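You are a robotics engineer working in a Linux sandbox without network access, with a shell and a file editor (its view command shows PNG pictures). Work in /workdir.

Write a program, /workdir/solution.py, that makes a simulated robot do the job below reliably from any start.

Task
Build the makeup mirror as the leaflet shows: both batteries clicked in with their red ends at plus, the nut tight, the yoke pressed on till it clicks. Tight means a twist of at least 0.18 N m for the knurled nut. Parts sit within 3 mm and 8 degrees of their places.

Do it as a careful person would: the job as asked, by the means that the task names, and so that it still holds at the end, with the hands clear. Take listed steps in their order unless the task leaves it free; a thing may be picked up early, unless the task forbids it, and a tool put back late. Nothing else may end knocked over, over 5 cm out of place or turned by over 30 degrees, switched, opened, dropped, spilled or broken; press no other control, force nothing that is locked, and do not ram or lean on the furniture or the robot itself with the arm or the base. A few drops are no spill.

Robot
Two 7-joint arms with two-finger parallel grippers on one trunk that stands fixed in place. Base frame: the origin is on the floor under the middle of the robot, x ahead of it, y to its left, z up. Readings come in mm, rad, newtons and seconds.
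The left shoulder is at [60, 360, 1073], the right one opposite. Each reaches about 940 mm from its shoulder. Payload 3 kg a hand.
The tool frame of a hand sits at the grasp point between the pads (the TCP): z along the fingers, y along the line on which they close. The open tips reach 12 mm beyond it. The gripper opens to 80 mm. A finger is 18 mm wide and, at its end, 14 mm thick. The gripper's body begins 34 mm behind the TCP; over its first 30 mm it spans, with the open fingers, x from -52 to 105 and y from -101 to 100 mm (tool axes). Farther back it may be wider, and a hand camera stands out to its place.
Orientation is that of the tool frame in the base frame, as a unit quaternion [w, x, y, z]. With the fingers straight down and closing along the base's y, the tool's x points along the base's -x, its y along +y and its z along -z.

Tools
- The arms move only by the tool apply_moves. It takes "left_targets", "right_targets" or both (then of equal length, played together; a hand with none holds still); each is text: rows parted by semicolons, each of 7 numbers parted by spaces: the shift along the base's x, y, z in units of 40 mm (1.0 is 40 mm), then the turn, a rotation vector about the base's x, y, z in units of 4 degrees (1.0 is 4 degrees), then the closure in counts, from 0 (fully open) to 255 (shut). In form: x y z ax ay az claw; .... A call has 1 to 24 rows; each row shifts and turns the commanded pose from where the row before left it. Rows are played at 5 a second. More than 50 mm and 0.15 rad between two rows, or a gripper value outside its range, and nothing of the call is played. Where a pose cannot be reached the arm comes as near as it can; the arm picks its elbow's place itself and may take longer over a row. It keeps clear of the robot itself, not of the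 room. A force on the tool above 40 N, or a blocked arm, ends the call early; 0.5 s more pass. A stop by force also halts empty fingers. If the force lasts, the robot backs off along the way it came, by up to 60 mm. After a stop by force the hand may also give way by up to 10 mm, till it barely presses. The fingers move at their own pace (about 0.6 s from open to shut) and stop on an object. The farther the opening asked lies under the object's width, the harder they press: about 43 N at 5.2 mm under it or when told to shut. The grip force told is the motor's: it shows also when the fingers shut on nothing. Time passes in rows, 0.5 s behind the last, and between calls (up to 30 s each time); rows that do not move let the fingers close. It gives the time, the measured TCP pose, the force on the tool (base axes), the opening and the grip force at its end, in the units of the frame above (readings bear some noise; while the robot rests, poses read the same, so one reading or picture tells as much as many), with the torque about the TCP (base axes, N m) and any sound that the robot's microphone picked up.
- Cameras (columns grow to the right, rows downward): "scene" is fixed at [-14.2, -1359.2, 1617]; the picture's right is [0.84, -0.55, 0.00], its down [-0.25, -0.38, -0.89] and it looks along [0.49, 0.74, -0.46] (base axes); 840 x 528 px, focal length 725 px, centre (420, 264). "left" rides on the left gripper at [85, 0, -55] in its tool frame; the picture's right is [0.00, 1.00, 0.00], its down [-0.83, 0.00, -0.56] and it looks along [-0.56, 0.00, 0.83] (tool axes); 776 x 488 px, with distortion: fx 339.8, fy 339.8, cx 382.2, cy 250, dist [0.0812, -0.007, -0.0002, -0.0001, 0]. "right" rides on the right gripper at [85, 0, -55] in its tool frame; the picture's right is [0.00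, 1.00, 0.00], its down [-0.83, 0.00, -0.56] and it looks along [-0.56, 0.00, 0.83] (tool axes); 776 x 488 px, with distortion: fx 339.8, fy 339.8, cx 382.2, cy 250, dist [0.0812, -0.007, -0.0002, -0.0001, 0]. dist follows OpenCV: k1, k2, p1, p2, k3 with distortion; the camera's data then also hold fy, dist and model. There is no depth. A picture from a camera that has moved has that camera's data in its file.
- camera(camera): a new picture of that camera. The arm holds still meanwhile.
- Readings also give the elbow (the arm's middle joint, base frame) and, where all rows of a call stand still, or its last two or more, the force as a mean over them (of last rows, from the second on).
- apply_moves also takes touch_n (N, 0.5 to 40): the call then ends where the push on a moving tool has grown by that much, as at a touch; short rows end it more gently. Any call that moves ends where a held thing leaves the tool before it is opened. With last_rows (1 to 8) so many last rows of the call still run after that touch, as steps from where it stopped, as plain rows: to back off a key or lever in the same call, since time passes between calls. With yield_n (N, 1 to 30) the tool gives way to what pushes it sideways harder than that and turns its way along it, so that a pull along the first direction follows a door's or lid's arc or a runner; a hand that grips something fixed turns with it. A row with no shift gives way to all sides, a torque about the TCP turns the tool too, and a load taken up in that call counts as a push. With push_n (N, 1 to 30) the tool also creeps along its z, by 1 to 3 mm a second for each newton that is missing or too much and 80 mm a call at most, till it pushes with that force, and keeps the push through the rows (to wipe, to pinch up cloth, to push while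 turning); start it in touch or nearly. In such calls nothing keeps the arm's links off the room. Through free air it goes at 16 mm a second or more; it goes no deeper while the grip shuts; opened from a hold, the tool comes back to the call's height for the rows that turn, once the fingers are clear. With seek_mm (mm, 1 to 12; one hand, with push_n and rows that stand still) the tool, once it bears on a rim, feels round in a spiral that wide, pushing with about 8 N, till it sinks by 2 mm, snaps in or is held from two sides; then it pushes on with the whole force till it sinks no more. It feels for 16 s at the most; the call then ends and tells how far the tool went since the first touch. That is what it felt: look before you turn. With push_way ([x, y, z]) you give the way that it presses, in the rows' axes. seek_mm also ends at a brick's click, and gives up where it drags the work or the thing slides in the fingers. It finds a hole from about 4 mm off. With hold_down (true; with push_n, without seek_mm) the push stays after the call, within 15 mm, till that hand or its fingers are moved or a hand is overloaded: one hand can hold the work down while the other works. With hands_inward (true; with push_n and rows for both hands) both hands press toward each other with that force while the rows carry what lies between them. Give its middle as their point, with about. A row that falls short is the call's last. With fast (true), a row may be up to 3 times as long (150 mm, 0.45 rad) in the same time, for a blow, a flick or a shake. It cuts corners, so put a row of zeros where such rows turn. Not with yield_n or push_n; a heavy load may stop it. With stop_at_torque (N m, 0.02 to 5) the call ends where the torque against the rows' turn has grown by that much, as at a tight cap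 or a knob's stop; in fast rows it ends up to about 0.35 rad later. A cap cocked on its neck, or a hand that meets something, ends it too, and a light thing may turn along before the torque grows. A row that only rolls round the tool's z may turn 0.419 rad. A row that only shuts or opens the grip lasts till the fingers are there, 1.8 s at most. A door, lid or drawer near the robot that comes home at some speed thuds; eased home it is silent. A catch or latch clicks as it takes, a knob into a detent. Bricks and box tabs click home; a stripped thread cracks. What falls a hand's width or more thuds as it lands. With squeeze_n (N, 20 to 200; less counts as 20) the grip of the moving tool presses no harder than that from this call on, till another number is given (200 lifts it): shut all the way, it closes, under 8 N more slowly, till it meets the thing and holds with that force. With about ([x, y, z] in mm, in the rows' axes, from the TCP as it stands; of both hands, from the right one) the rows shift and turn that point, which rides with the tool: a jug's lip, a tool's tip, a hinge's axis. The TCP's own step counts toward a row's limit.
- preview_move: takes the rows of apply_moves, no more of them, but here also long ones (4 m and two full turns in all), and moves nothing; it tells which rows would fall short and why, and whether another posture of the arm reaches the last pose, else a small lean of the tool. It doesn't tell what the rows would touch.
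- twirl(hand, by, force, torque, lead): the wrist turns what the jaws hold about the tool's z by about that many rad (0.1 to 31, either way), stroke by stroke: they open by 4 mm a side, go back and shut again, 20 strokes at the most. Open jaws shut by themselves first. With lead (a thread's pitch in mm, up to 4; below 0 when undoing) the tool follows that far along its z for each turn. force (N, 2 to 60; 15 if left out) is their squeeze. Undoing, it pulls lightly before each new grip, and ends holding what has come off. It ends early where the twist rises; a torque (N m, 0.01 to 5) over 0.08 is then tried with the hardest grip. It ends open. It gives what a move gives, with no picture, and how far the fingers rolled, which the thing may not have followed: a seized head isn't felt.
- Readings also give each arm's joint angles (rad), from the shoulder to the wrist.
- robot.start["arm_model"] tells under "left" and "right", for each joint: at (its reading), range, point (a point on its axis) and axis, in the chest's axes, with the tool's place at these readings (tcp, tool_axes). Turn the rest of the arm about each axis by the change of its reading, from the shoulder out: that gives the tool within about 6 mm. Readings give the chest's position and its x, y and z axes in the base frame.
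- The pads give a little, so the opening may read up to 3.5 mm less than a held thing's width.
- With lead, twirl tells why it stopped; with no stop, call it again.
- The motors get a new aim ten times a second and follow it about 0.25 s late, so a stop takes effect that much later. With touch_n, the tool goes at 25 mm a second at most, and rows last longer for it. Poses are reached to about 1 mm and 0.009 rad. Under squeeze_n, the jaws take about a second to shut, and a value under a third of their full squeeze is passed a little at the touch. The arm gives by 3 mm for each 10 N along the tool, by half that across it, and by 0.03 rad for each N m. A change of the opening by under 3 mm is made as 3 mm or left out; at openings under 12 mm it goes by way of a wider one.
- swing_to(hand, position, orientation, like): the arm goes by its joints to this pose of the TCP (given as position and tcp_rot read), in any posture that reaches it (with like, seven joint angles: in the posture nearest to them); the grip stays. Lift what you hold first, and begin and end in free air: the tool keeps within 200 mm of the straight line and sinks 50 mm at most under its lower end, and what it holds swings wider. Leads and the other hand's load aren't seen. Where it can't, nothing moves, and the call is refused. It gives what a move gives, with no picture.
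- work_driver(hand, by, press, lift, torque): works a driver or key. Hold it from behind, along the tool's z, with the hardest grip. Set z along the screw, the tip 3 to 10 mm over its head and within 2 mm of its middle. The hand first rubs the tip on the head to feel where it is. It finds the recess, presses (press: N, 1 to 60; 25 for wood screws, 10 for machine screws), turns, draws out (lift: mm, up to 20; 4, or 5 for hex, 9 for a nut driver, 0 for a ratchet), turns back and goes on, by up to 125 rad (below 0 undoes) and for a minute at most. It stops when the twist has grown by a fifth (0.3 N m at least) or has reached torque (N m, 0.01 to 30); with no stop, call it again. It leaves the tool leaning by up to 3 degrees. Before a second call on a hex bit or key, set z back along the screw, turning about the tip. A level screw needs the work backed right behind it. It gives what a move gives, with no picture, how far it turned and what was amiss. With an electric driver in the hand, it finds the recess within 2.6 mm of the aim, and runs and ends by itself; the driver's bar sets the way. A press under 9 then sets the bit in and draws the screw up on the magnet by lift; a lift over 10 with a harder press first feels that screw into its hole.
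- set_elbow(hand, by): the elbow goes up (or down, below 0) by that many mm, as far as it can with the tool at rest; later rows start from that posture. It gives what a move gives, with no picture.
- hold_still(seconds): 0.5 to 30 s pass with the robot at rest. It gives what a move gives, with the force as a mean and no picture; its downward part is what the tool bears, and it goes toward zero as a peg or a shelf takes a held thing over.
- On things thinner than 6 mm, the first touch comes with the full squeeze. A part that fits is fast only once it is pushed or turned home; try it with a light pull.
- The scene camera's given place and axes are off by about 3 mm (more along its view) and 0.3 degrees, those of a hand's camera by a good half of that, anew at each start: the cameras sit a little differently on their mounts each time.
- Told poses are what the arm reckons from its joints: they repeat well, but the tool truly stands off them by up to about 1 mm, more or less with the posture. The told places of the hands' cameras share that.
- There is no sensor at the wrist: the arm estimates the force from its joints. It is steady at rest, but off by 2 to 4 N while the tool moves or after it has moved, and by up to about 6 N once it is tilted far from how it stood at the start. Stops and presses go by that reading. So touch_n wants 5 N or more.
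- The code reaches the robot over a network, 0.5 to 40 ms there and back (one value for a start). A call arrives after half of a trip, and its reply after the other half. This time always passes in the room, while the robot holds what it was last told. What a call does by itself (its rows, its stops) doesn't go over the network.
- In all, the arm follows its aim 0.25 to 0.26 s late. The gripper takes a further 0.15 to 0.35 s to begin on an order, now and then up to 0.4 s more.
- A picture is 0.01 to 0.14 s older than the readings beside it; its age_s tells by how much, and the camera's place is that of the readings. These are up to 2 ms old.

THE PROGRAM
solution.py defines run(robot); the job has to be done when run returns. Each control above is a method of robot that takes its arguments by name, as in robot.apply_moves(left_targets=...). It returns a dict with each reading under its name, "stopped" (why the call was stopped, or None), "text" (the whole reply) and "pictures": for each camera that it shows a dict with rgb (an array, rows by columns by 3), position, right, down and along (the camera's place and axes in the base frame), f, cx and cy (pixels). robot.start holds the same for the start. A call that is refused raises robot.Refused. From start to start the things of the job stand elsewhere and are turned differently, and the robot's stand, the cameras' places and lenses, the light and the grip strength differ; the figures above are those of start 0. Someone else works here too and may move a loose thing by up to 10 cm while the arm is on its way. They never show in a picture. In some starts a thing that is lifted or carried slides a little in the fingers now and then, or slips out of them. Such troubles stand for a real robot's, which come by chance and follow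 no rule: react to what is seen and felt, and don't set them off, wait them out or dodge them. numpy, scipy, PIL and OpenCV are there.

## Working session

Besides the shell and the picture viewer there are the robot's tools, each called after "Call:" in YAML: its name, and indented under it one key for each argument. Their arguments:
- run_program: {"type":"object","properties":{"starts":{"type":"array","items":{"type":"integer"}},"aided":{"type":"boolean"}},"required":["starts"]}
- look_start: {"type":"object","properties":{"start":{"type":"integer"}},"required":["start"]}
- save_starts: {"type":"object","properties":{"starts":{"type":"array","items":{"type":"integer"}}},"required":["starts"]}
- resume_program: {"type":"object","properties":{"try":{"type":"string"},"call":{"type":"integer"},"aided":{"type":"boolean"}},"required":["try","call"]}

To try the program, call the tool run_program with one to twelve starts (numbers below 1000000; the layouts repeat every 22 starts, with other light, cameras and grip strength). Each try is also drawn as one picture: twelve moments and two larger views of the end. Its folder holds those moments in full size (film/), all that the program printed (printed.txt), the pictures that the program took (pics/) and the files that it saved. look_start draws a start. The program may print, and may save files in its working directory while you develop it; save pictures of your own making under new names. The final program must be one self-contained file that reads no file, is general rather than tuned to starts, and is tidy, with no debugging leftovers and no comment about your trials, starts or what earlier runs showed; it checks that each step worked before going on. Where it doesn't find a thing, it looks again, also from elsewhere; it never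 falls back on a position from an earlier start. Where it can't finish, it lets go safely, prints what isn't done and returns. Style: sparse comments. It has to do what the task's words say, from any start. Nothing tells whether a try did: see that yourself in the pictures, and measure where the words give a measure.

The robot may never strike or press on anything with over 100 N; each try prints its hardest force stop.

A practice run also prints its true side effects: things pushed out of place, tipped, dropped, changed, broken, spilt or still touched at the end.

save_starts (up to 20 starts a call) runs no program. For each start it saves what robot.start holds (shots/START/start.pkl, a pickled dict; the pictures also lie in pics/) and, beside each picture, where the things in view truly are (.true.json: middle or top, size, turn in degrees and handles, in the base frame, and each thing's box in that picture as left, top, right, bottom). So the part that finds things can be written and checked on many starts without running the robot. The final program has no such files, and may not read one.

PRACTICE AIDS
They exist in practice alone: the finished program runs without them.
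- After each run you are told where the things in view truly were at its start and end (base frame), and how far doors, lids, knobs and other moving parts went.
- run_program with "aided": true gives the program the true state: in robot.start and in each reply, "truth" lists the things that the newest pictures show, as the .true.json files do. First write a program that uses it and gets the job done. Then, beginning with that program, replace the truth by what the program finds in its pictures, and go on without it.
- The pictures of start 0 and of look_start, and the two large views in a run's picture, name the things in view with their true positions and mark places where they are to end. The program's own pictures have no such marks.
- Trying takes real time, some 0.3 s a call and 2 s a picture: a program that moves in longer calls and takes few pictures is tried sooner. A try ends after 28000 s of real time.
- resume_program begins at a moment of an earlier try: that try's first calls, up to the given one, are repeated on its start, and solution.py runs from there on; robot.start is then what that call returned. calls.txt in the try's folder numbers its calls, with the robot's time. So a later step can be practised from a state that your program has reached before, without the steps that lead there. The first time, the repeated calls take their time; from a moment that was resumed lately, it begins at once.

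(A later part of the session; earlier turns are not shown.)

```bash
cd /workdir; cat dev/src/a_vision.py
```

```text
import functools
import math
from dataclasses import dataclass

import cv2
import numpy as np
from scipy.spatial.transform import Rotation as Rot

X, Y, Z = np.eye(3)
SIDES = (-1, 1)
TABLE = 740.0
inv = np.linalg.inv
norm = np.linalg.norm


# ---------------------------------------------------------------- geometry

def turn(axis, degrees):
    return Rot.from_rotvec(np.radians(degrees) * np.asarray(axis, float)).as_matrix()


def frame(position=(0, 0, 0), rotation=np.eye(3)):
    T = np.eye(4)
    T[:3, :3], T[:3, 3] = rotation, position
    return T


def nudge(six):
    return frame(six[:3], Rot.from_rotvec(six[3:], degrees=True).as_matrix())


def six_of(T):
    return np.r_[T[:3, 3], Rot.from_matrix(T[:3, :3]).as_rotvec(degrees=True)]


def apply(T, points):
    return np.asarray(points, float) @ T[:3, :3].T + T[:3, 3]


def unit(v):
    return v / np.maximum(norm(v, axis=-1, keepdims=True), 1e-9)


def wrap(degrees):
    return (degrees + 180) % 360 - 180


def heading(v):
    return math.degrees(math.atan2(v[1], v[0]))


def line(a, b, spacing):
    a, b = np.asarray(a, float), np.asarray(b, float)
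    n = max(2, round(norm(b - a) / spacing))
    share = (np.arange(n) + 1) / (n + 1)
    return a + share[:, None] * (b - a), np.tile(unit(b - a), (n, 1))


def ring(radius, height, count=12):
    angle = np.arange(count) * 2 * np.pi / count
    return np.c_[radius * np.cos(angle), radius * np.sin(angle), np.full(count, height)]


def mirrored(*points):
    return [(s * x, t * y, z) for x, y, z in points for s in SIDES for t in (SIDES if y else (1,))]


def grid_of(xs, ys, zs):
    return np.stack(np.meshgrid(xs, ys, zs), -1).reshape(-1, 3).astype(float)


class Stroke:
    solid = False

    def __init__(self, a, b):
        self.a, self.b = a, b

    def edges(self, eye, spacing):
        yield line(self.a, self.b, spacing)


class Cylinder:
    """Its shown edges are among the end circles (a, b) and the sides (s)."""

    def __init__(self, a, b, radius, shown="abs", solid=True):
        self.a, self.b = np.array(a, float), np.array(b, float)
        self.radius, self.shown, self.solid = radius, shown, solid
        self.length = norm(self.b - self.a)
        self.axis = (self.b - self.a) / self.length

    def edges(self, eye, spacing):
        away = eye - self.a
        away = away - (away @ self.axis) * self.axis
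        e1 = unit(away)
        e2 = np.cross(self.axis, e1)
        count = int(np.clip(2 * np.pi * self.radius / spacing, 12, 120))
        angle = np.linspace(0, 2 * np.pi, count, endpoint=False)[:, None]
        cos, sin = np.cos(angle), np.sin(angle)
        for key, end in (("a", self.a), ("b", self.b)):
            if key in self.shown:
                yield end + self.radius * (cos * e1 + sin * e2), cos * e2 - sin * e1
        if "s" in self.shown and self.radius < 0.8 * norm(away):
            near = self.radius / norm(away)
            for side in SIDES:
                offset = self.radius * (near * e1 + side * math.sqrt(1 - near ** 2) * e2)
                yield line(self.a + offset, self.b + offset, spacing)

    def raised(self, height):
        return Cylinder(self.a + height * Z, self.b + height * Z, self.radius, self.shown, self.solid)

    def skin(self, spacing):
        e1 = unit(np.cross(self.axis, (0.6, 0.7, 0.3)))
        spokes = np.concatenate([ring(r, 0, max(6, round(2 * np.pi * r / spacing)))
                                 for r in np.arange(self.radius, 0, -2 * spacing)])
        spokes = spokes[:, :2] @ [e1, np.cross(self.axis, e1)]
        return np.concatenate([spokes + middle for middle in np.linspace(self.a, self.b, 2 + int(self.length / spacing))])

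    def span(self, origin, rays, shrink):
        origin = origin - self.a
        height, climb = origin @ self.axis, rays @ self.axis + 1e-9
        o, d = origin - height * self.axis, rays - climb[:, None] * self.axis
        dd, od = (d * d).sum(1) + 1e-9, d @ o
        half = np.sqrt(np.maximum(od ** 2 - dd * (o @ o - (self.radius - shrink) ** 2), 0))
        ends = np.sort([(shrink - height) / climb, (self.length - shrink - height) / climb], axis=0)
        return np.maximum((-od - half) / dd, ends[0]), np.minimum((-od + half) / dd, ends[1])


class Box:
    """Its shown edges are those along the named axes."""

    def __init__(self, xs, ys, zs, shown="xyz", solid=True):
        self.limits, self.shown, self.solid = np.sort(np.array([xs, ys, zs], float)), shown, solid

    def edges(self, eye, spacing):
        for axis, key in enumerate("xyz"):
            i, j = (axis + 1) % 3, (axis + 2) % 3
            for u in self.limits[i] if key in self.shown else ():
                for v in self.limits[j]:
                    ends = np.zeros((2, 3))
                    ends[:, axis], ends[:, i], ends[:, j] = self.limits[axis], u, v
                    yield line(*ends, spacing)

    def skin(self, spacing):
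        return grid_of(*[np.linspace(low, high, 2 + int((high - low) / spacing)) for low, high in self.limits])

    def span(self, origin, rays, shrink):
        t = np.sort([(self.limits[:, 0] + shrink - origin) / (rays + 1e-9),
                     (self.limits[:, 1] - shrink - origin) / (rays + 1e-9)], axis=0)
        return t[0].max(1), t[1].min(1)


def post(radius, low, high, shown="abs"):
    return Cylinder((0, 0, low), (0, 0, high), radius, shown)


def circle(radius, height):
    return Cylinder((0, 0, height - 1), (0, 0, height), radius, "b", solid=False)


def hidden(solids, T, eye, points, shrink):
    origin = apply(inv(T), eye)
    rays = apply(inv(T), points) - origin
    blocked = np.zeros(len(points), bool)
    for solid in solids:
        if solid.solid:
            enter, leave = solid.span(origin, rays, shrink)
            blocked |= (leave > np.maximum(enter, 0)) & (enter < 1)
    return blocked


def outline(solids, eye, spacing):
    points, tangents = map(np.concatenate, zip(*[edge for solid in solids for edge in solid.edges(eye, spacing)]))
    seen = ~hidden(solids, np.eye(4), eye, points, 0.25)
    return points[seen], tangents[seen]


def fingers(width):
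    steps = ((9.5, 0, 15, -9, 12), (10, 8, 20, -19, -9), (11, 9, 27, -45, -19))
    return [Box((-half, half), (side * (width / 2 + inner), side * (width / 2 + outer)), (low, high), "")
            for side in SIDES for half, inner, outer, low, high in steps]


# ---------------------------------------------------------------- pictures

def camera_pose(picture):
    axes = np.column_stack([picture[key] for key in ("right", "down", "along")])
    return frame(picture["position"], Rot.from_matrix(axes).as_matrix())


class View:
    """A hand camera's picture. pose is the camera's, tool the hand's; cover lists what blocks the view."""

    def __init__(self, picture, pose, tool, cover=()):
        self.picture, self.pose, self.tool, self.cover = picture, pose, tool, list(cover)
        self.eye = pose[:3, 3]
        r, g, b = cv2.split(cv2.GaussianBlur(picture["rgb"].astype(np.float32), (0, 0), 0.7))
        self.tones = cv2.merge([(r + g + b) / 3, r - g, g - b])

    def project(self, points):
        picture = self.picture
        local = apply(inv(self.pose), points)
        x, y = np.moveaxis(np.clip(local[..., :2] / np.maximum(local[..., 2:], 1), -2, 2), -1, 0)
        k1, k2, p1, p2, k3 = picture["dist"]
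        r = x * x + y * y
        gain = 1 + r * (k1 + r * (k2 + r * k3))
        return np.stack([picture["f"] * (x * gain + 2 * p1 * x * y + p2 * (r + 2 * x * x)) + picture["cx"],
                         picture["fy"] * (y * gain + 2 * p2 * x * y + p1 * (r + 2 * y * y)) + picture["cy"]], -1)

    def sees(self, points, margin=4):
        pixels = self.project(points)
        seen = ((pixels > margin) & (pixels < np.array(self.tones.shape[1::-1]) - margin)).all(1)
        for solids, T in self.cover:
            seen &= ~hidden(solids, T, self.eye, points, -1)
        return seen

    def sample(self, colour, points):
        """The mean of a colour map over those of the points that are in sight."""
        seen = self.sees(points)
        if not seen.any():
            return 0.0
        return float(cv2.remap(self.colours[colour], np.float32(self.project(points[seen]))[None], None, cv2.INTER_LINEAR).mean())

    def lookup(self, grid):
        """Pixels for a grid of points, and weights that favour near, unblocked sight."""
        coarse = grid[::3, ::3].reshape(-1, 3)
        weight = self.sees(coarse) * (400 / norm(coarse - self.eye, axis=1)) ** 3
        weight = weight.reshape(grid[::3, ::3].shape[:2]).repeat(3, 0).repeat(3, 1)[:grid.shape[0], :grid.shape[1]]
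        return np.float32(self.project(grid)), np.float32(weight)

    def profiles(self, pixels, normals, offsets):
        """Edge strength across each pixel, at the given offsets along its normal."""
        along = normals[:, ::-1] * (1, -1)
        ends = np.r_[offsets[0] - 1, offsets[0] - 0.5, offsets, offsets[-1] + 0.5, offsets[-1] + 1]
        spots = pixels[:, None] + ends[:, None] * normals[:, None]
        rows = [cv2.remap(self.tones, np.float32(spots + k * along[:, None]), None, cv2.INTER_CUBIC,
                          borderMode=cv2.BORDER_REPLICATE) for k in (-1.3, 0, 1.3)]
        mean = sum(rows) / 3
        across = norm(mean[:, 3:-1] - mean[:, 1:-3], axis=2)
        askew = norm(rows[2] - rows[0], axis=2)[:, 2:-2] / 2.6
        return across, np.maximum(across - askew, 0)


def edge_terms(solids, T, pivot, view, reach):
    """Edge strengths across a model's visible outline, and how a nudge of the pivot moves that outline."""
    eye = apply(inv(T), view.eye)
    points, tangents = outline(solids, eye, norm(eye) / 90)
    points, tangents = apply(T, points), tangents @ T[:3, :3].T
    pixels = view.project(points)
    ahead = view.project(points + 0.1 * tangents) - pixels
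    keep = view.sees(points) & (norm(ahead, axis=1) * norm(points - view.eye, axis=1) > 6)
    if not keep.any():
        return None
    points, pixels, normals = points[keep], pixels[keep], unit(ahead[keep])[:, ::-1] * (1, -1)
    moves = [view.project(apply(pivot @ nudge(step) @ inv(pivot), points)) - pixels for step in 0.1 * np.eye(6)]
    slopes = np.stack([(move * normals).sum(1) * 10 for move in moves], 1)
    return (slopes, *view.profiles(pixels, normals, np.arange(-reach, reach + 0.1, 0.5)))


def nearest_edges(across, clean, reach):
    offsets = np.arange(-reach, reach + 0.1, 0.5)[1:-1]
    before, middle, after = across[:, :-2], across[:, 1:-1], across[:, 2:]
    peaks = (middle >= before) & (middle > after)
    strength = clean[:, 1:-1] ** 2 / (clean[:, 1:-1] ** 2 + 4.0 ** 2) * peaks
    pick = np.arange(len(across)), (strength * np.exp(-(offsets / reach) ** 2)).argmax(1)
    bend = np.minimum(before[pick] - 2 * middle[pick] + after[pick], -1e-6)
    return offsets[pick[1]] + np.clip(0.25 * (before[pick] - after[pick]) / bend, -0.5, 0.5), strength[pick]


def best_nudge(slopes, clean, reach, spread):
    """A seeded random search for the nudge that puts most of the outline on edges."""
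    rows, dice = np.arange(len(slopes)), np.random.default_rng(0)
    size = np.minimum(spread, 0.4 * reach / np.maximum(np.sqrt((slopes ** 2).mean(0)), 1e-3))
    leaders = np.zeros((1, 6))
    for scale in (1, 0.4, 0.2, 0.1):
        merit = clean / (clean + 8)
        merit = cv2.GaussianBlur(merit, (0, 0), 1 + 0.2 * reach * scale, sigmaY=0.1)
        merit[:, [0, -1]] = 0
        trials = np.resize(leaders, (1200, 6))
        trials[len(leaders):] += scale * size * dice.normal(size=(1200 - len(leaders), 6))
        columns = np.clip(np.rint(2 * (trials @ slopes.T + reach)), 0, merit.shape[1] - 1).astype(int)
        scores = merit[rows, columns].mean(1) - 0.002 * ((trials / spread) ** 2).sum(1)
        leaders = trials[np.argsort(-scores)[:12]]
    return leaders[0]


def fit(solids, T, views, spread, pivot=None, search=8):
    """Lays a model's edges on those in the pictures. spread is the doubt (mm, degrees) in the pivot's axes.

    Gives the pose and the share of the visible outline that lies on edges."""
    pivot = T if pivot is None else pivot
    spread = np.maximum(spread, 1e-3)
    grip, total, share = inv(pivot) @ T, np.zeros(6), 0.0
    for stage, reach in enumerate((search, 3, 2.5, 2, 2)):
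        moved = pivot @ nudge(total)
        terms = [edge_terms(solids, moved @ grip, moved, view, reach) for view in views]
        terms = [term for term in terms if term is not None]
        if sum(len(term[0]) for term in terms) < 12:
            return T, 0.0
        slopes, across, clean = map(np.concatenate, zip(*terms))
        if stage == 0:
            total = best_nudge(slopes, clean, reach, spread) if search > 3 else total
            continue
        gaps, strength = nearest_edges(across, clean, reach)
        step = np.zeros(6)
        for soft in (0.7 * reach, 0.4 * reach, 0.3 * reach):
            weights = strength / (1 + ((gaps - slopes @ step) / soft) ** 2) ** 2
            step = np.linalg.solve(slopes.T * weights @ slopes + np.diag(spread ** -2.0),
                                   slopes.T @ (weights * gaps) - total / spread ** 2)
        total = total + step
        share = np.mean(strength * np.exp(-(gaps - slopes @ step) ** 2 / 2))
    return pivot @ nudge(total) @ grip, share


PADS = [Stroke((x0, side * y0, z0), (x1, side * y1, z1)) for side in SIDES for x0, y0, z0, x1, y1, z1 in (
    (9, 49.3, 9, 9, 49.35, -5), (9, 41, 10.4, 9, 48, 10.4), (9, 47.9, -5, -9, 48.3, -4.6),
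    (-9, 48, -4.4, -9, 40.5, -4.2), (-9, 40.2, -4, -9, 40.15, 1.5), (9, 54.25, 9, 9, 54.25, -5))]


def yoke_arc(degrees):
    return 66.3 * math.sin(math.radians(degrees)), 0, 76.5 - 62.7 * math.cos(math.radians(degrees))


def across(radius, half, shown="abs", solid=True):
    return Cylinder((0, -half, 0), (0, half, 0), radius, shown, solid)


SLOT = 27.0
ROD = [post(5.4, 16, 76, "s"), post(5.9, 76, 92, "s"), post(5, 92, 94, "")]
BLADE = [Box((-4.35, 4.35), (-2.35, 2.35), (94, 108))]
HOLDERS = [solid for y in (-SLOT, SLOT) for s in SIDES for solid in (
    Box((26 * s, 29.5 * s), (y - 9, y + 9), (16, 30.7), "y"),
    Box((17 * s, 23 * s), (y + 7.5, y + 10.4), (16, 27.2), "x"),
    Box((17 * s, 23 * s), (y - 7.5, y - 10.4), (16, 27.2), "x"),
    Stroke((34, y + 0.8 * s, 16), (43.5, y + 0.8 * s, 16)),
    Stroke((38.7 + 0.8 * s, y - 4.8, 16), (38.7 + 0.8 * s, y + 4.8, 16)))]
BASE = [post(64.8, 0, 15.7, "b"), circle(57.7, 16)] + HOLDERS + ROD + BLADE
BATTERY = [Cylinder((-24.5, 0, 0), (11.5, 0, 0), 7), Cylinder((11.5, 0, 0), (24, 0, 0), 7, "bs")]
COVER = [post(64.8, 0, 24, "ab"), post(13.7, 24, 38.8, "bs"), circle(6.2, 38.8)]
COLUMN = [post(10.85, 0, 24.6, "bs"), circle(6.6, 24.6)]
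NUT = [post(15.55, 0, 11.9, "b"), circle(6.2, 11.9)]
YOKE = [post(10.4, 0, 20.3, "bs")] + [solid for s in SIDES for solid in (
    Box((60 * s, 76 * s), (-8.45, 8.45), (71.5, 90.8), "xz"), Stroke((76 * s, -8, 90.8), (76 * s, 8, 90.8)),
    *[Cylinder(yoke_arc(s * a), yoke_arc(s * (a + 10)), 4.05, "s") for a in range(5, 80, 10)])]
HEAD = [across(57.8, 5), across(53.75, 8.2, "ab"), across(43.6, 8.2, "ab", solid=False)] + [
    Stroke((s * x0, y0, 7.3), (s * x1, y1, 7.3)) for s in SIDES
    for x0, y0, x1, y1 in ((60, 3.8, 71.6, 3.8), (60, -3.8, 71.6, -3.8), (71.6, -3.8, 71.6, 3.8))]


def ramp(values, low, high):
    return np.clip((values - low) / (high - low), 0, 1)


def wood_colour(view):
    x, y = np.mgrid[520:900:8, -620:340:8]
    points = np.c_[x.ravel(), y.ravel(), np.full(x.size, TABLE)]
    u, v = view.project(points[view.sees(points)]).astype(int).T
    colours = view.picture["rgb"][v, u].astype(float)
    warmth = (colours[:, 0] + 4) / (colours[:, 2] + 4)
    return np.median(colours[warmth > 0.8 * np.percentile(warmth, 90)], 0)


def colour_maps(view, wood):
    """How much each pixel looks like each material, judged against the table's wood."""
    smooth = cv2.GaussianBlur(view.picture["rgb"].astype(np.float32), (0, 0), 0.8)
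    r, g, b = cv2.split(np.log((smooth + 4) / np.float32(wood + 4)))
    hue, warmth = r - 2 * g + b, (r - b) / 2
    plain = ramp(warmth, -0.14, -0.22) * ramp(hue, 0.2, 0.1)
    maps = dict(copper=ramp(hue, 0.05, 0.12) * ramp(hue, 0.6, 0.4) * ramp(warmth, -0.25, -0.15),
                brass=ramp(hue, -0.08, -0.16), blue=ramp(g - b, -0.45, -0.65) * ramp(r - g, 0, -0.25),
                red=ramp(hue, 0.3, 0.6) * ramp(r - g, -0.1, 0.15), white=plain * ramp(g, 0.4, 0.6),
                grey=plain * ramp(g, 0.7, 0.55), dark=ramp(g, -0.2, -0.6),
                wood=ramp(abs(hue), 0.1, 0.05) * ramp(warmth, -0.16, -0.08))
    maps.update({"no " + name: 1 - values for name, values in maps.items()})
    return maps


def detect(probes, stance, yaws, views, area, cell, count=3):
    """Slides a pattern of (colour, points) over an area; gives the best (score, pose) pairs."""
    probes = [(colour, apply(stance, points)) for colour, points in probes]
    pad = int(max(norm(points[:, :2], axis=1).max() for _, points in probes) / cell) + 2
    xs, ys = (np.arange(low - pad * cell, high + pad * cell, cell) for low, high in area)
    grid = np.stack(np.meshgrid(xs, ys, [0.0], indexing="ij"), -1)[:, :, 0]
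    shape = len(xs) - 2 * pad, len(ys) - 2 * pad

    @functools.cache
    def lookups(height):
        return [view.lookup(grid + height * Z) for view in views]

    @functools.cache
    def layer(colour, height):
        total = sum(weight * cv2.remap(view.colours[colour], pixels, None, cv2.INTER_LINEAR)
                    for view, (pixels, weight) in zip(views, lookups(height)))
        return (total + 0.004) / (sum(weight for _, weight in lookups(height)) + 0.01)

    best, best_yaw = np.zeros(shape, np.float32), np.zeros(shape)
    for yaw in yaws:
        score = np.ones(shape, np.float32)
        for colour, points in probes:
            total = np.zeros(shape, np.float32)
            for x, y, z in points @ turn(Z, yaw).T:
                i, j = pad + round(x / cell), pad + round(y / cell)
                total += layer(colour, 2 * round(z / 2))[i:i + shape[0], j:j + shape[1]]
            score *= total / len(points)
        best_yaw[score > best] = yaw
        best = np.maximum(best, score)
    found = []
    for _ in range(count):
        i, j = np.unravel_index(best.argmax(), shape)
        pose = frame((xs[i + pad], ys[j + pad], 0), turn(Z, best_yaw[i, j])) @ stance
        found.append((float(best[i, j]) ** (1 / len(probes)), pose))
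        cv2.circle(best, (int(j), int(i)), int(20 / cell), 0, -1)
    return found
```

```bash
cd /workdir; cat dev/src/a2_parts.py dev/src/b_arm.py
```

```text
# ---------------------------------------------------------------- finding the parts

def on_table(height, rotation=np.eye(3)):
    return frame((0, 0, TABLE + height), rotation)


def upright_ring(radius, y, angles):
    return [(radius * math.sin(a), y, radius * math.cos(a)) for a in np.radians(angles)]


SHEET = frame((0, 0, 0), turn(X, -30))
LEAFLET = [Box((-211, 211), (0, 2), (0, 305))]
BATTERY_COLOURS = [("blue", grid_of(range(-20, 8, 6), 0, 0)), ("red", grid_of((15, 19, 22), 0, 0)),
                   ("no blue", grid_of((-18, -6, 6), (-12, 12), 0))]
YOKE_COLOURS = [("copper", [yoke_arc(a) for a in range(-75, 76, 10)]), ("copper", ring(6, 18, 6)),
                ("copper", mirrored((74.5, 0, 90), (68, 7, 90), (62, 7, 90)))]

# For each thing: its solids and the ways it may lie, each as (colour pattern, stance, yaws to try).
THINGS = {
    "leaflet": (LEAFLET, [([("white", grid_of(range(-200, 201, 50), 0, (8, 40))), ("white", grid_of((-204, 204), 0, (8, 40))),
                            ("wood", grid_of(range(-200, 201, 25), -9, -5)), ("no white", grid_of((-220, 220), -2, (-3, 3)))],
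                           on_table(0) @ SHEET, range(-135, -44, 2))]),
    "base": (BASE, [([("copper", ring(61.5, 16, 16)), ("white", ring(53, 16, 16)), ("no white", ring(70, 16))],
                     on_table(0), [0])]),
    "head": (HEAD, [([("copper", upright_ring(58, 0, range(-70, 71, 14))),
                      ("white", upright_ring(49, 8, range(0, 360, 20))),
                      ("no white", upright_ring(38, 8, range(0, 360, 30))), ("no wood", mirrored((66, 0, 7)))],
                     on_table(73), range(0, 360, 5))]),
    "yoke": (YOKE, [(YOKE_COLOURS + [("no copper", mirrored((18, 14, 16), (35, 14, 24), (48, 14, 34)))],
                     on_table(12), range(0, 180, 3))]),
    "cover": (COVER, [([("white", np.r_[ring(60, 24, 16), ring(35, 24, 8)]), ("no white", ring(80, 14, 16)),
                        ("no copper", ring(66, 20, 16)), ("white", ring(30, 24, 16))], on_table(0), [0])]),
    "battery": (BATTERY, [(BATTERY_COLOURS, on_table(15), range(0, 360, 10))]),
    "nut": (NUT, [([("brass", ring(11, 12)), ("no brass", ring(22, 10)), ("no white", ring(26, 10))], on_table(0), [0])]),
    "column": (COLUMN, [([("copper", np.r_[ring(8.8, 24, 8), ring(4, 6, 4)]), ("dark", ring(2, 24, 4)),
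                          ("no copper", ring(19, 20)), ("no white", ring(26, 12))], on_table(0), [0])]),
}
ON_TABLE = np.array([4, 4, 0.8, 0.2, 0.2, 4])
ROUND = ("cover", "column", "nut")
WHOLE_TABLE = (400, 1130), (-720, 480)


def upright_pivot(T):
    return frame(T[:3, 3])


def sightings(name, views, area=WHOLE_TABLE, count=3):
    """The places where a thing seems to be, as (merit, pose), the best first."""
    solids, stances = THINGS[name]
    found = []
    for pattern, stance, yaws in stances:
        for score, T in detect(pattern, stance, yaws, views, area, 3, count):
            if score > 0.6:
                near = sorted(views, key=lambda view: norm(view.eye - T[:3, 3]))[:4]
                T, share = fit(solids, T, near, ON_TABLE, upright_pivot(T))
                found.append((score ** 2 * share, T))
    return sorted(found, key=lambda pair: -pair[0])


# ---------------------------------------------------------------- arms

DOWN = np.diag([-1.0, 1.0, -1.0])
OPEN = 80.0


class Trouble(Exception):
    """A step did not go as planned."""


def hand(yaw, lean=0.0, roll=0.0):
    """Fingers down with the camera toward yaw + 180; lean raises the camera's side."""
    return turn(Z, yaw) @ turn(X, roll) @ turn(Y, lean) @ DOWN


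def shifted(T, by):
    return frame(T[:3, 3] + by, T[:3, :3])


def tilt_and_yaw(T):
    axis = np.cross(-Z, T[:3, 2])
    tilt = unit(axis) * math.atan2(norm(axis), -T[2, 2])
    return tilt, heading(-Rot.from_rotvec(-tilt).apply(T[:3, 0]))


def gap(A, B):
    return norm(A[:3, 3] - B[:3, 3]), norm(six_of(inv(A) @ B)[3:])


class Arm:
    def __init__(self, robot, side):
        self.robot, self.side, self.reading, self.opening = robot, side, robot.start, OPEN
        chest = frame(robot.start["chest position"], np.transpose(robot.start["chest axes"]))
        self.shoulder = apply(chest, robot.start["arm_model"][side]["point"][0])
        model = robot.start["arm_model"][side]
        self.roll_range = np.sort(np.degrees(model["range"][6]) * np.dot(model["axis"][6], model["tool_axes"][2]))
        self.told_mount = inv(self.pose) @ camera_pose(robot.start["pictures"][side])
        self.mount = self.told_mount

    def read(self, name):
        return np.array(self.reading[f"{self.side}_{name}"], float)

    @property
    def pose(self):
        return frame(self.read("position"), Rot.from_quat(np.roll(self.read("tcp_rot"), -1)).as_matrix())

    @property
    def width(self):
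        return float(self.read("grip_width"))

    def posture(self, T):
        """Estimates the wrist's centre, its bend and its roll with the elbow up."""
        flange, z = apply(T, (0, 0, -207)), T[:3, 2]
        wrist = flange - 88 * unit(flange - self.shoulder)
        for _ in range(3):
            span = wrist - self.shoulder
            length = np.clip(norm(span), 100, 719)
            corner = math.degrees(math.acos((length ** 2 + 393 ** 2 - 327 ** 2) / (2 * length * 393)))
            across_arm = unit(np.cross(Z, span))
            forearm = turn(across_arm, corner + 12) @ unit(span)
            pin = np.cross(forearm, z)
            sign = 1 if pin @ across_arm > -0.3 * norm(pin) else -1
            pin = sign * unit(pin)
            wrist = flange - 88 * np.cross(z, pin)
        bend = sign * math.degrees(math.acos(np.clip(forearm @ z, -1, 1)))
        roll = math.degrees(math.atan2(np.cross(pin, T[:3, 1]) @ z, pin @ T[:3, 1]))
        middle = self.roll_range.mean()
        return wrist, bend, middle + wrap(roll - middle)

    def slack(self, T):
        """How far a pose lies inside the arm's reach; below 0 it is out of reach."""
        wrist, bend, roll = self.posture(T)
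        return min(712 - norm(wrist - self.shoulder), 2 * (bend - 8),
                   3 * (roll - self.roll_range[0] - 5), 3 * (self.roll_range[1] - roll - 5))

    def route(self, start, goal, step=40.0, spin=8.0):
        """Poses from start to goal, turning the way round that keeps the wrist in its range."""
        (tilt0, yaw0), (tilt1, yaw1) = tilt_and_yaw(start), tilt_and_yaw(goal)
        radial0, radial1 = (heading(T[:3, 3] - self.shoulder) for T in (start, goal))
        wanted = radial1 - radial0 - (self.posture(goal)[2] - self.posture(start)[2])
        swing = wrap(yaw1 - yaw0)
        if abs(swing) > 20:
            swing += 360 * round((wanted - swing) / 360)
        shift = goal[:3, 3] - start[:3, 3]
        count = math.ceil(max(norm(shift) / step, math.hypot(swing, np.degrees(norm(tilt1 - tilt0))) / spin, 1))
        speeds = np.r_[0.3, 0.7, np.ones(count - 2), 0.7, 0.3] if count > 1 else np.ones(1)
        return [frame(start[:3, 3] + k * shift, Rot.from_rotvec(tilt0 + k * (tilt1 - tilt0)).as_matrix()
                      @ hand(yaw0 + k * swing)) for k in np.cumsum(speeds) / speeds.sum()]

    def rows(self, start, poses):
        claw = round(255 * (1 - self.opening / OPEN))
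        for a, b in zip([start] + poses, poses):
            spin = Rot.from_matrix(b[:3, :3] @ a[:3, :3].T).as_rotvec(degrees=True)
            yield " ".join(f"{v:.4f}" for v in np.r_[(b[:3, 3] - a[:3, 3]) / 40, spin / 4]) + f" {claw}"

    def play(self, poses, **options):
        """Moves through the poses; gives why the robot stopped early, or None."""
        rows = list(self.rows(self.pose, poses))
        for i in range(0, len(rows), 24):
            self.reading = self.robot.apply_moves(**{f"{self.side}_targets": ";".join(rows[i:i + 24])}, **options)
            if self.reading["stopped"]:
                break
        log_move(self, poses[-1], len(rows), options)  #D
        return self.reading["stopped"]

    def move(self, goal, step=40.0, **options):
        return self.play(self.route(self.pose, goal, step), **options)

    def go(self, goal, step=40.0, within=None, **options):
        """A move through free air."""
        for _ in range(3):
            stopped = self.move(goal, step, **options)
            if stopped:
                raise Trouble(stopped)
            distance, angle = gap(self.pose, goal)
            if distance < (within or 3) and angle < (within or 2):
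                return
        if distance > 4 or angle > 3:
            raise Trouble("a pose was out of reach")

    def lower(self, depth, force=8, step=4.0):
        """Goes straight down till it touches something; tells whether it did."""
        return bool(self.move(shifted(self.pose, -depth * Z), step, touch_n=force))

    def press(self, force, rows=10):
        """Presses straight down; tells whether something clicked."""
        self.play([self.pose] * rows, push_n=force, push_way=[0, 0, -1])
        return self.heard_click()

    def heard_click(self):
        return any(text.startswith("heard") and ("snap" in text or "click" in text)
                   for text in self.reading["text"].splitlines())

    def jaws(self, opening):
        self.opening = opening
        self.play([self.pose] * 2)
        return self.width

    def view_of(self, picture):
        tool = camera_pose(picture) @ inv(self.told_mount)
        return View(picture, tool @ self.mount, tool, [(fingers(self.width), tool)])

    def look(self):
        view = self.view_of(self.robot.camera(camera=self.side)["pictures"][self.side])
        note_view(view, self)  #D
        return view

    def calibrate(self, picture):
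        """Corrects the camera's mount by where the open fingers show in a picture."""
        camera = camera_pose(picture)
        tool = camera @ inv(self.told_mount)
        seen, share = fit(PADS, tool, [View(picture, camera, tool)], np.array([1.5, 1.5, 2.5, 0.15, 0.15, 0.15]), camera, 30)
        log('calib', self.side, f2(six_of(inv(tool) @ seen)), '%.2f' % share)  #D
        if share > 0.65:
            self.mount = inv(seen) @ camera
        return share > 0.65
```

```bash
cd /workdir; cat dev/src/c_job.py
```

```text
# ---------------------------------------------------------------- room to move

HAND = [Box((-20.5, 20.5), (-101, 101), (-60, -34)), Box((-28, 28), (-101, 101), (-105, -60)),
        Box((-52, -20), (-17, 17), (-82, -45)), Box((78, 112), (-18, 18), (-82, -50)),
        Box((20, 55), (-9, 9), (-100, -80)), Box((55, 85), (-9, 9), (-92, -70)), Box((-48, 48), (-48, 48), (-260, -105))]
RESTS = {"battery": [Box((-45, 45), (-40, 40), (-15, -7))], "yoke": [Box((-40, 40), (-40, 40), (-12, 0))],
         "head": [Box((-85, 85), (-40, 40), (-73, -61))] + [Box((60 * s, 77 * s), (-9, 9), (-61, 6)) for s in SIDES]}


def skin(solids, spacing=6):
    return np.concatenate([solid.skin(spacing) for solid in solids if solid.solid])


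SKINS = {name: skin(solids, 14 if name == "leaflet" else 6) for name, (solids, _) in THINGS.items()}


def distance_to(boxes, points):
    limits = np.array([box.limits for box in boxes])
    beyond = np.maximum(limits[:, None, :, 0] - points, points - limits[:, None, :, 1])
    return (norm(np.maximum(beyond, 0), axis=2) + np.minimum(beyond.max(2), 0)).min(initial=100)


def stand(x, y, z, rotation=np.eye(3)):
    return frame((x, y, z), rotation)


def spins(axis, angles):
    return [frame(rotation=turn(axis, angle)) for angle in angles]


def grip_at(height, lean, ahead=0.0, yaw=0.0, roll=0.0):
    rotation = hand(yaw, lean, roll)
    return frame(height * Z + ahead * rotation[:, 2], rotation)


@dataclass
class Part:
    width: float
    opening: float
    seat: float
    grips: list
    turns: list
    doubt: tuple = (2.5, 0.5, 2.5, 1.5, 6, 1.5)


ANY_YAW = spins(Z, range(0, 360, 15))
HALF_TURN = spins(Z, (0, 180))
PARTS = {
    "battery": Part(49.5, 66, 27, [(abs(lean) / 10, grip_at(0, lean, -8.5, 90)) for lean in range(-20, 41, 10)], HALF_TURN),
    "cover": Part(26.6, 56, 16, [(abs(lean - 42) / 3, shifted(grip_at(43.5, lean), 1.3 * X)) for lean in (42, 47)], ANY_YAW),
    "column": Part(21.1, 50, 55, [(abs(lean) / 10, grip_at(27, lean)) for lean in (0, -15, 15, 30)], ANY_YAW),
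    "nut": Part(30.7, 60, 80, [(lean / 10, grip_at(14 + lean / 15, lean)) for lean in (0, 15, 30)], ANY_YAW),
    "yoke": Part(20.9, 44, 94, [(0, grip_at(17, 0, yaw=yaw)) for yaw in (-17, 17)], HALF_TURN, (2.5, 0.5, 2.5, 2, 5, 6)),
    "head": Part(16.0, 50, 177, [(abs(lean) / 10, grip_at(49, lean)) for lean in range(-40, 61, 10)], HALF_TURN),
}


class Job:
    def __init__(self, robot):
        self.robot = robot
        self.left, self.right = Arm(robot, "left"), Arm(robot, "right")
        self.loose, self.rests, self.fitted, self.held = {}, {}, [], None
        self.wall = 480.0

    @property
    def base(self):
        return self.loose["base"]

    def obstacles(self, without=None):
        things = [(key.split()[0], T) for key, T in self.loose.items() if key != without]
        things += [(name, self.base @ T) for name, T in self.fitted]
        return np.concatenate([apply(T, SKINS[name]) for name, T in things]
                              + [apply(T, skin(RESTS[name], 10)) for name, T in self.rests.items()])

    def room(self, arm, T, width, points, gripped=np.zeros((0, 3))):
        """The least gap between the hand and the points, the table or the wall; the fingers may touch gripped."""
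        local = apply(inv(T), points[norm(points - apply(T, (0, 0, -80)), axis=1) < 220])
        wrist = arm.posture(T)[0]
        corners = apply(T, np.concatenate([grid_of(*box.limits) for box in HAND]))
        return min(distance_to(HAND + fingers(width), local), distance_to(HAND, apply(inv(T), gripped)),
                   norm(points - wrist, axis=1).min() - 80, corners[:, 2].min() - TABLE, wrist[2] - TABLE - 80,
                   self.wall - corners[:, 1].max(), self.wall - wrist[1] - 130)

    def effort(self, arm, T, width, points, gripped=np.zeros((0, 3)), rise=70):
        """The cost of coming down to a pose; infinite where it is out of reach or in the way of something."""
        slack = min(arm.slack(T), arm.slack(shifted(T, rise * Z)))
        if slack < 0:
            return math.inf
        room = min(self.room(arm, shifted(T, up * Z), width, points, gripped) for up in (0, 12, 30, 55))
        return math.inf if room < 0 else 4 * math.exp(-slack / 15) + 8 * math.exp(-room / 4)

    def travel(self, arm, goal):
        """Goes up, over everything on the table, and down to the goal."""
        points, start = self.obstacles(), arm.pose
        hang = 15.0
        if self.held:
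            hang = max(hang, start[2, 3] - apply(start @ self.hold, SKINS[self.held])[:, 2].min())
        top = self.obstacles("leaflet")[:, 2].max() + hang + 25
        ways = []
        for higher, inward in ((0, 0), (50, 0), (30, 70), (80, 140)):
            ends = [shifted(T, max(0, top + higher - T[2, 3]) * Z) for T in (start, goal)]
            inner = [shifted(T, inward * unit((arm.shoulder - T[:3, 3]) * (1, 1, 0))) for T in ends if inward]
            stops = [start, ends[0], *inner, ends[1], goal]
            legs = [arm.route(a, b) for a, b in zip(stops, stops[1:]) if max(gap(a, b)) > 0.01]
            poses = sum(legs, [])
            aloft = [T for T in poses if T[2, 3] >= top - 1] or [goal]
            ways.append((min(min(self.room(arm, T, OPEN, points) - 15, arm.slack(T) + 12, 0) for T in aloft), poses))
            if ways[-1][0] == 0:
                break
        log('travel', [round(w[0]) for w in ways])  #D
        poses = max(ways, key=lambda way: way[0])[1]
        stopped = poses and arm.play(poses)
        if stopped:
            raise Trouble(stopped)
        if max(gap(arm.pose, goal)) > 3:
            arm.go(goal)

    # ------------------------------------------------------------ looking

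    def survey(self):
        views = []
        for arm in (self.left, self.right):
            picture = self.robot.start["pictures"][arm.side]
            calibrated = arm.calibrate(picture)
            views.append(arm.view_of(picture))
            for y in (150,) if arm is self.left else (-130, -460):
                arm.go(stand(570, y, 1030, hand(0, 12)))
                view = arm.look()
                calibrated = calibrated or arm.calibrate(view.picture)
                views.append(arm.view_of(view.picture))
            if arm is self.left:
                self.park(arm)
        for view in views:
            view.colours = colour_maps(view, wood_colour(view))
        for name in THINGS:
            found = [T for merit, T in sightings(name, views) if merit > 0.2]
            for key, T in zip(("battery 1", "battery 2") if name == "battery" else (name,), found):
                self.loose[key] = T
                note_pose('survey', key, T, self.robot)  #D
            if found and name in ("leaflet", "base", "head", "yoke"):
                for view in views:
                    view.cover.append((THINGS[name][0], found[0]))
        for name in ("yoke", "head"):
            self.rests[name] = self.loose[name]
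        self.rests["battery"] = frame((self.loose["battery 1"] + self.loose["battery 2"])[:3, 3] / 2, self.loose["battery 1"][:3, :3])
        self.wall = 560.0

    def park(self, arm):
        arm.go(stand(530, 150, 1380, hand(0)) if arm is self.left else stand(520, -420, 1100, hand(0)))

    def view_pose(self, arm, point, distance, yaw=None, lean=10):
        """A hand pose whose camera looks at the point."""
        yaw = heading(point - arm.shoulder) if yaw is None else yaw
        T = frame(rotation=hand(yaw, lean))
        return shifted(T, point - apply(T @ arm.mount, (0, -0.1 * distance, distance)))

    def measure(self, key, view, spread=ON_TABLE, search=14):
        """Refits a loose thing in a view; tells how far it was from its known place, or None if not seen."""
        before = self.loose[key]
        T, share = fit(THINGS[key.split()[0]][0], before, [view], spread, upright_pivot(before), search)
        note_pose('measure %.2f' % share, key, T, self.robot)  #D
        if share < 0.45:
            return None
        self.loose[key] = T
        return norm(T[:3, 3] - before[:3, 3])

    def read_base(self):
        """Finds the base's exact place and which way its plus marks lie."""
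        arm = self.right
        self.travel(arm, self.view_pose(arm, apply(self.base, 20 * Z), 250, lean=22))
        view = arm.look()
        view.colours = colour_maps(view, wood_colour(view))
        T = fit(BASE[:2], self.base, [view], ON_TABLE, search=14)[0]
        marks = grid_of((36, 38.7, 41.5), (-SLOT, SLOT), 16)
        options = spins(Z, range(0, 360, 2))
        redness = [view.sample("red", apply(T @ spin, marks)) for spin in options]
        log('redness %.2f' % max(redness))  #D
        self.loose["base"] = T @ options[np.argmax(redness)]
        if max(redness) < 0.3 or self.measure("base", view, search=5) is None:
            raise Trouble("the base was not seen")

    # ------------------------------------------------------------ handling

    def plan_grip(self, arm, key, targets):
        """The easiest hand pose on a loose part from which it can also be put at one of the targets."""
        name = key.split()[0]
        part, T, points = PARTS[name], self.loose[key], self.obstacles(key)
        best = math.inf, None
        for cost, grip in part.grips:
            if name != "battery":
                cost += self.plan_place(arm, name, inv(grip), targets, points)[0]
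            for spin in part.turns if cost < best[0] else ():
                pose = T @ spin @ grip
                total = cost + self.effort(arm, pose, part.opening, points, apply(T, SKINS[name]))
                total += abs(arm.posture(pose)[2] - arm.posture(arm.pose)[2]) / 400
                if name == "battery" and total < best[0]:
                    total += self.plan_place(arm, name, inv(pose) @ T, targets, points)[0]
                if total < best[0]:
                    best = total, pose
        log('plan', arm.side, key, '%.1f' % best[0], best[1] is not None and 'yaw %.0f tilt %.0f' % (tilt_and_yaw(best[1])[1], np.degrees(norm(tilt_and_yaw(best[1])[0]))))  #D
        return best[1]

    def plan_place(self, arm, name, hold, targets, points):
        """The cost, target and hand pose of the easiest way to put a held part at one of the targets."""
        options = []
        for target in targets:
            pose = target @ inv(hold)
            cost = self.effort(arm, pose, PARTS[name].width + 8, points)
            options.append((cost + abs(arm.posture(pose)[2] - arm.posture(arm.pose)[2]) / 400, target, pose))
        return min(options, key=lambda option: option[0])

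    def pick(self, arm, key, pose):
        name = key.split()[0]
        part = PARTS[name]
        arm.opening = OPEN
        self.travel(arm, shifted(pose, 70 * Z))
        for rise, limit in ((22, 15), (0, 3)):
            before = self.loose[key]
            moved = self.measure(key, arm.look())
            if moved is None or moved > limit:
                raise Trouble(f"the {name} is not where it was")
            change = self.loose[key] @ inv(before) if name not in ROUND else frame(self.loose[key][:3, 3] - before[:3, 3])
            spun = turn(Z, six_of(change)[5])
            pose = frame((*apply(change, pose[:3, 3])[:2], pose[2, 3]), spun @ pose[:3, :3])
            arm.opening = part.opening if rise == 0 else OPEN
            if rise == 0:
                arm.jaws(part.opening)
            arm.go(shifted(pose, rise * Z), step=20 if rise else 5, within=1.2, **({} if rise else dict(touch_n=10)))
        self.hold = inv(arm.pose) @ self.loose[key]
        if abs(arm.jaws(0) - part.width) > 2:
            arm.jaws(part.opening)
            raise Trouble(f"the grip on the {name} failed")
        self.held = name
        del self.loose[key]
        arm.go(shifted(arm.pose, 30 * Z), step=10)

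    def check_hold(self, arm, view):
        """Measures how the part lies in the fingers, and hides it in the view."""
        name = self.held
        if abs(arm.width - PARTS[name].width) > 2.5:
            raise Trouble(f"the {name} slipped out")
        T, share = fit(THINGS[name][0], view.tool @ self.hold, [view], np.array(PARTS[name].doubt), view.tool, 22)
        note_fit(name, view, view.tool @ self.hold, T, share)  #D
        log('hold', name, '%.2f' % share, f1(six_of(inv(view.tool) @ T @ inv(self.hold))))  #D
        if share > 0.35:
            self.hold = inv(view.tool) @ T
        view.cover.append((THINGS[name][0], view.tool @ self.hold))

    def stack(self):
        """The base with what is fitted on it, as far as it shows from above."""
        names = [name for name, _ in self.fitted]
        solids = BASE if "cover" not in names else BASE[:1] + ROD + BLADE
        return solids + [solid.raised(T[2, 3]) for name, T in self.fitted if name in ROUND for solid in THINGS[name][0]]

    def check_base(self, view, spread=(2, 2, 1, 0.2, 0.2, 1.5)):
        T, share = fit(self.stack(), self.base, [view], np.array(spread), search=10)
        note_fit('stack', view, self.base, T, share, self.stack())  #D
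        note_pose('stack %.2f' % share, 'base', T, self.robot)  #D
        if share < 0.4:
            raise Trouble("the base is not where it was")
        self.loose["base"] = T

    def align(self, arm, seats, above, aside=0.0):
        """Brings the held part exactly over one of its seats (given in the base's frame), that much above it."""
        name = self.held
        self.check_hold(arm, arm.look())
        cost, target, pose = self.plan_place(arm, name, self.hold, [self.base @ seat for seat in seats], self.obstacles())
        if cost == math.inf:
            raise Trouble(f"the {name} cannot be put on as it is held")
        seat = inv(self.base) @ target
        self.travel(arm, shifted(pose, (above + 25) * Z + aside * unit(pose[:3, 0] * (-1, -1, 0))))
        view = arm.look()
        self.check_hold(arm, view)
        self.check_base(view)
        pose = self.base @ seat @ inv(self.hold)
        for up in (25, 10, 0):
            arm.go(shifted(pose, (above + up) * Z), step=20)
        return seat, pose

    def release(self, arm, extra=10):
        arm.jaws(min(OPEN, PARTS[self.held].width + extra))
        self.held = None

    def check_seat(self, arm, name, seat, view=None):
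        """Looks whether a part sits at its seat; gives its height above it."""
        view = view or arm.look()
        self.check_base(view) if name == "battery" else None
        view.cover.append((ROD + BLADE, self.base))
        T, share = fit(THINGS[name][0], self.base @ seat, [view], np.array([1.5, 1.5, 3, 2, 2, 2]), search=12)
        note_fit(name, view, self.base @ seat, T, share)  #D
        log('seat', name, '%.2f' % share, f1(six_of(inv(self.base @ seat) @ T)))  #D
        self.fitted.append((name, seat))

    def fetch(self, key, seats):
        pose = self.plan_grip(self.right, key, [self.base @ seat for seat in seats])
        if pose is None:
            raise Trouble("no grip")
        self.pick(self.right, key, pose)

    # ------------------------------------------------------------ the steps

    def put_battery(self, key, side):
        arm = self.right
        slot = stand(0, side * SLOT, PARTS["battery"].seat)
        self.fetch(key, [slot @ shifted(spin, 5 * Z) for spin in spins(X, range(-60, 61, 5))])
        rolled = slot @ frame(5 * Z) @ grip_at(0, 10, -8.5, 90 * side) @ self.hold
        seat, pose = self.align(arm, [frame(rolled[:3, 3] * (0, 0, 0) + (0, side * SLOT, 32), turn(X, six_of(rolled)[3]))], 12)
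        arm.lower(16, 6, 2)
        self.release(arm, 8)
        over = self.base @ slot @ grip_at(0, 10, -19, 90 * side)
        arm.go(shifted(over, 10 * Z), step=10)
        arm.jaws(0)
        arm.lower(14, 6, 2)
        clicked = arm.press(28)
        log('click', clicked, 'height %.1f' % (arm.pose[2, 3] - over[2, 3]))  #D
        arm.go(shifted(arm.pose, 15 * Z))
        arm.opening = OPEN
        arm.go(shifted(arm.pose, 50 * Z))
        self.check_seat(arm, "battery", slot)

    def thread_on(self, name):
        """Lowers the cover, the column or the nut over the rod."""
        arm = self.right
        seat = PARTS[name].seat + (10 if name == "nut" else 0)
        seats = [shifted(spin, seat * Z) for spin in ANY_YAW]
        self.fetch(name, seats)
        above = 112 - seat - (24 if name == "cover" else 0)
        seat_pose, pose = self.align(arm, seats, above + (24 if name == "cover" else 0), 110 if name == "cover" else 0)
        if name == "cover":
            arm.go(shifted(pose, above * Z), step=8, touch_n=10)
        arm.lower(above + 3, 8, 3)
        log('left to go %.1f' % (arm.pose[2, 3] - pose[2, 3]))  #D
        self.release(arm, 16)
        arm.go(shifted(arm.pose, (above + 12) * Z), step=20)
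        arm.jaws(OPEN)
        self.check_seat(arm, name, stand(0, 0, seat))

    def screw_nut(self):
        arm = self.right
        radial = heading(self.base[:3, 3] - arm.shoulder)
        first, stroke = radial - arm.roll_range[0] - 20, 280
        turned = 0
        for _ in range(11):
            height = TABLE + 104 - min(10, 1.75 * turned / 360)
            arm.opening = 42
            grip = stand(*self.base[:2, 3], height, hand(first))
            arm.play(arm.route(arm.pose, frame(arm.pose[:3, 3], grip[:3, :3]), spin=8))
            arm.go(grip, within=1)
            arm.jaws(0)
            start = arm.pose
            poses = [frame(start[:3, 3] - 1.75 * a / 360 * Z, turn(Z, -a) @ start[:3, :3]) for a in np.arange(8, stroke + 1, 8)]
            stopped = arm.play(poses, stop_at_torque=0.25)
            turned += (tilt_and_yaw(start)[1] - tilt_and_yaw(arm.pose)[1]) % 360
            log('turned', turned)  #D
            if stopped:
                break
            arm.jaws(42)
        arm.jaws(42)
        self.fitted[-1] = "nut", stand(0, 0, PARTS["nut"].seat)
```

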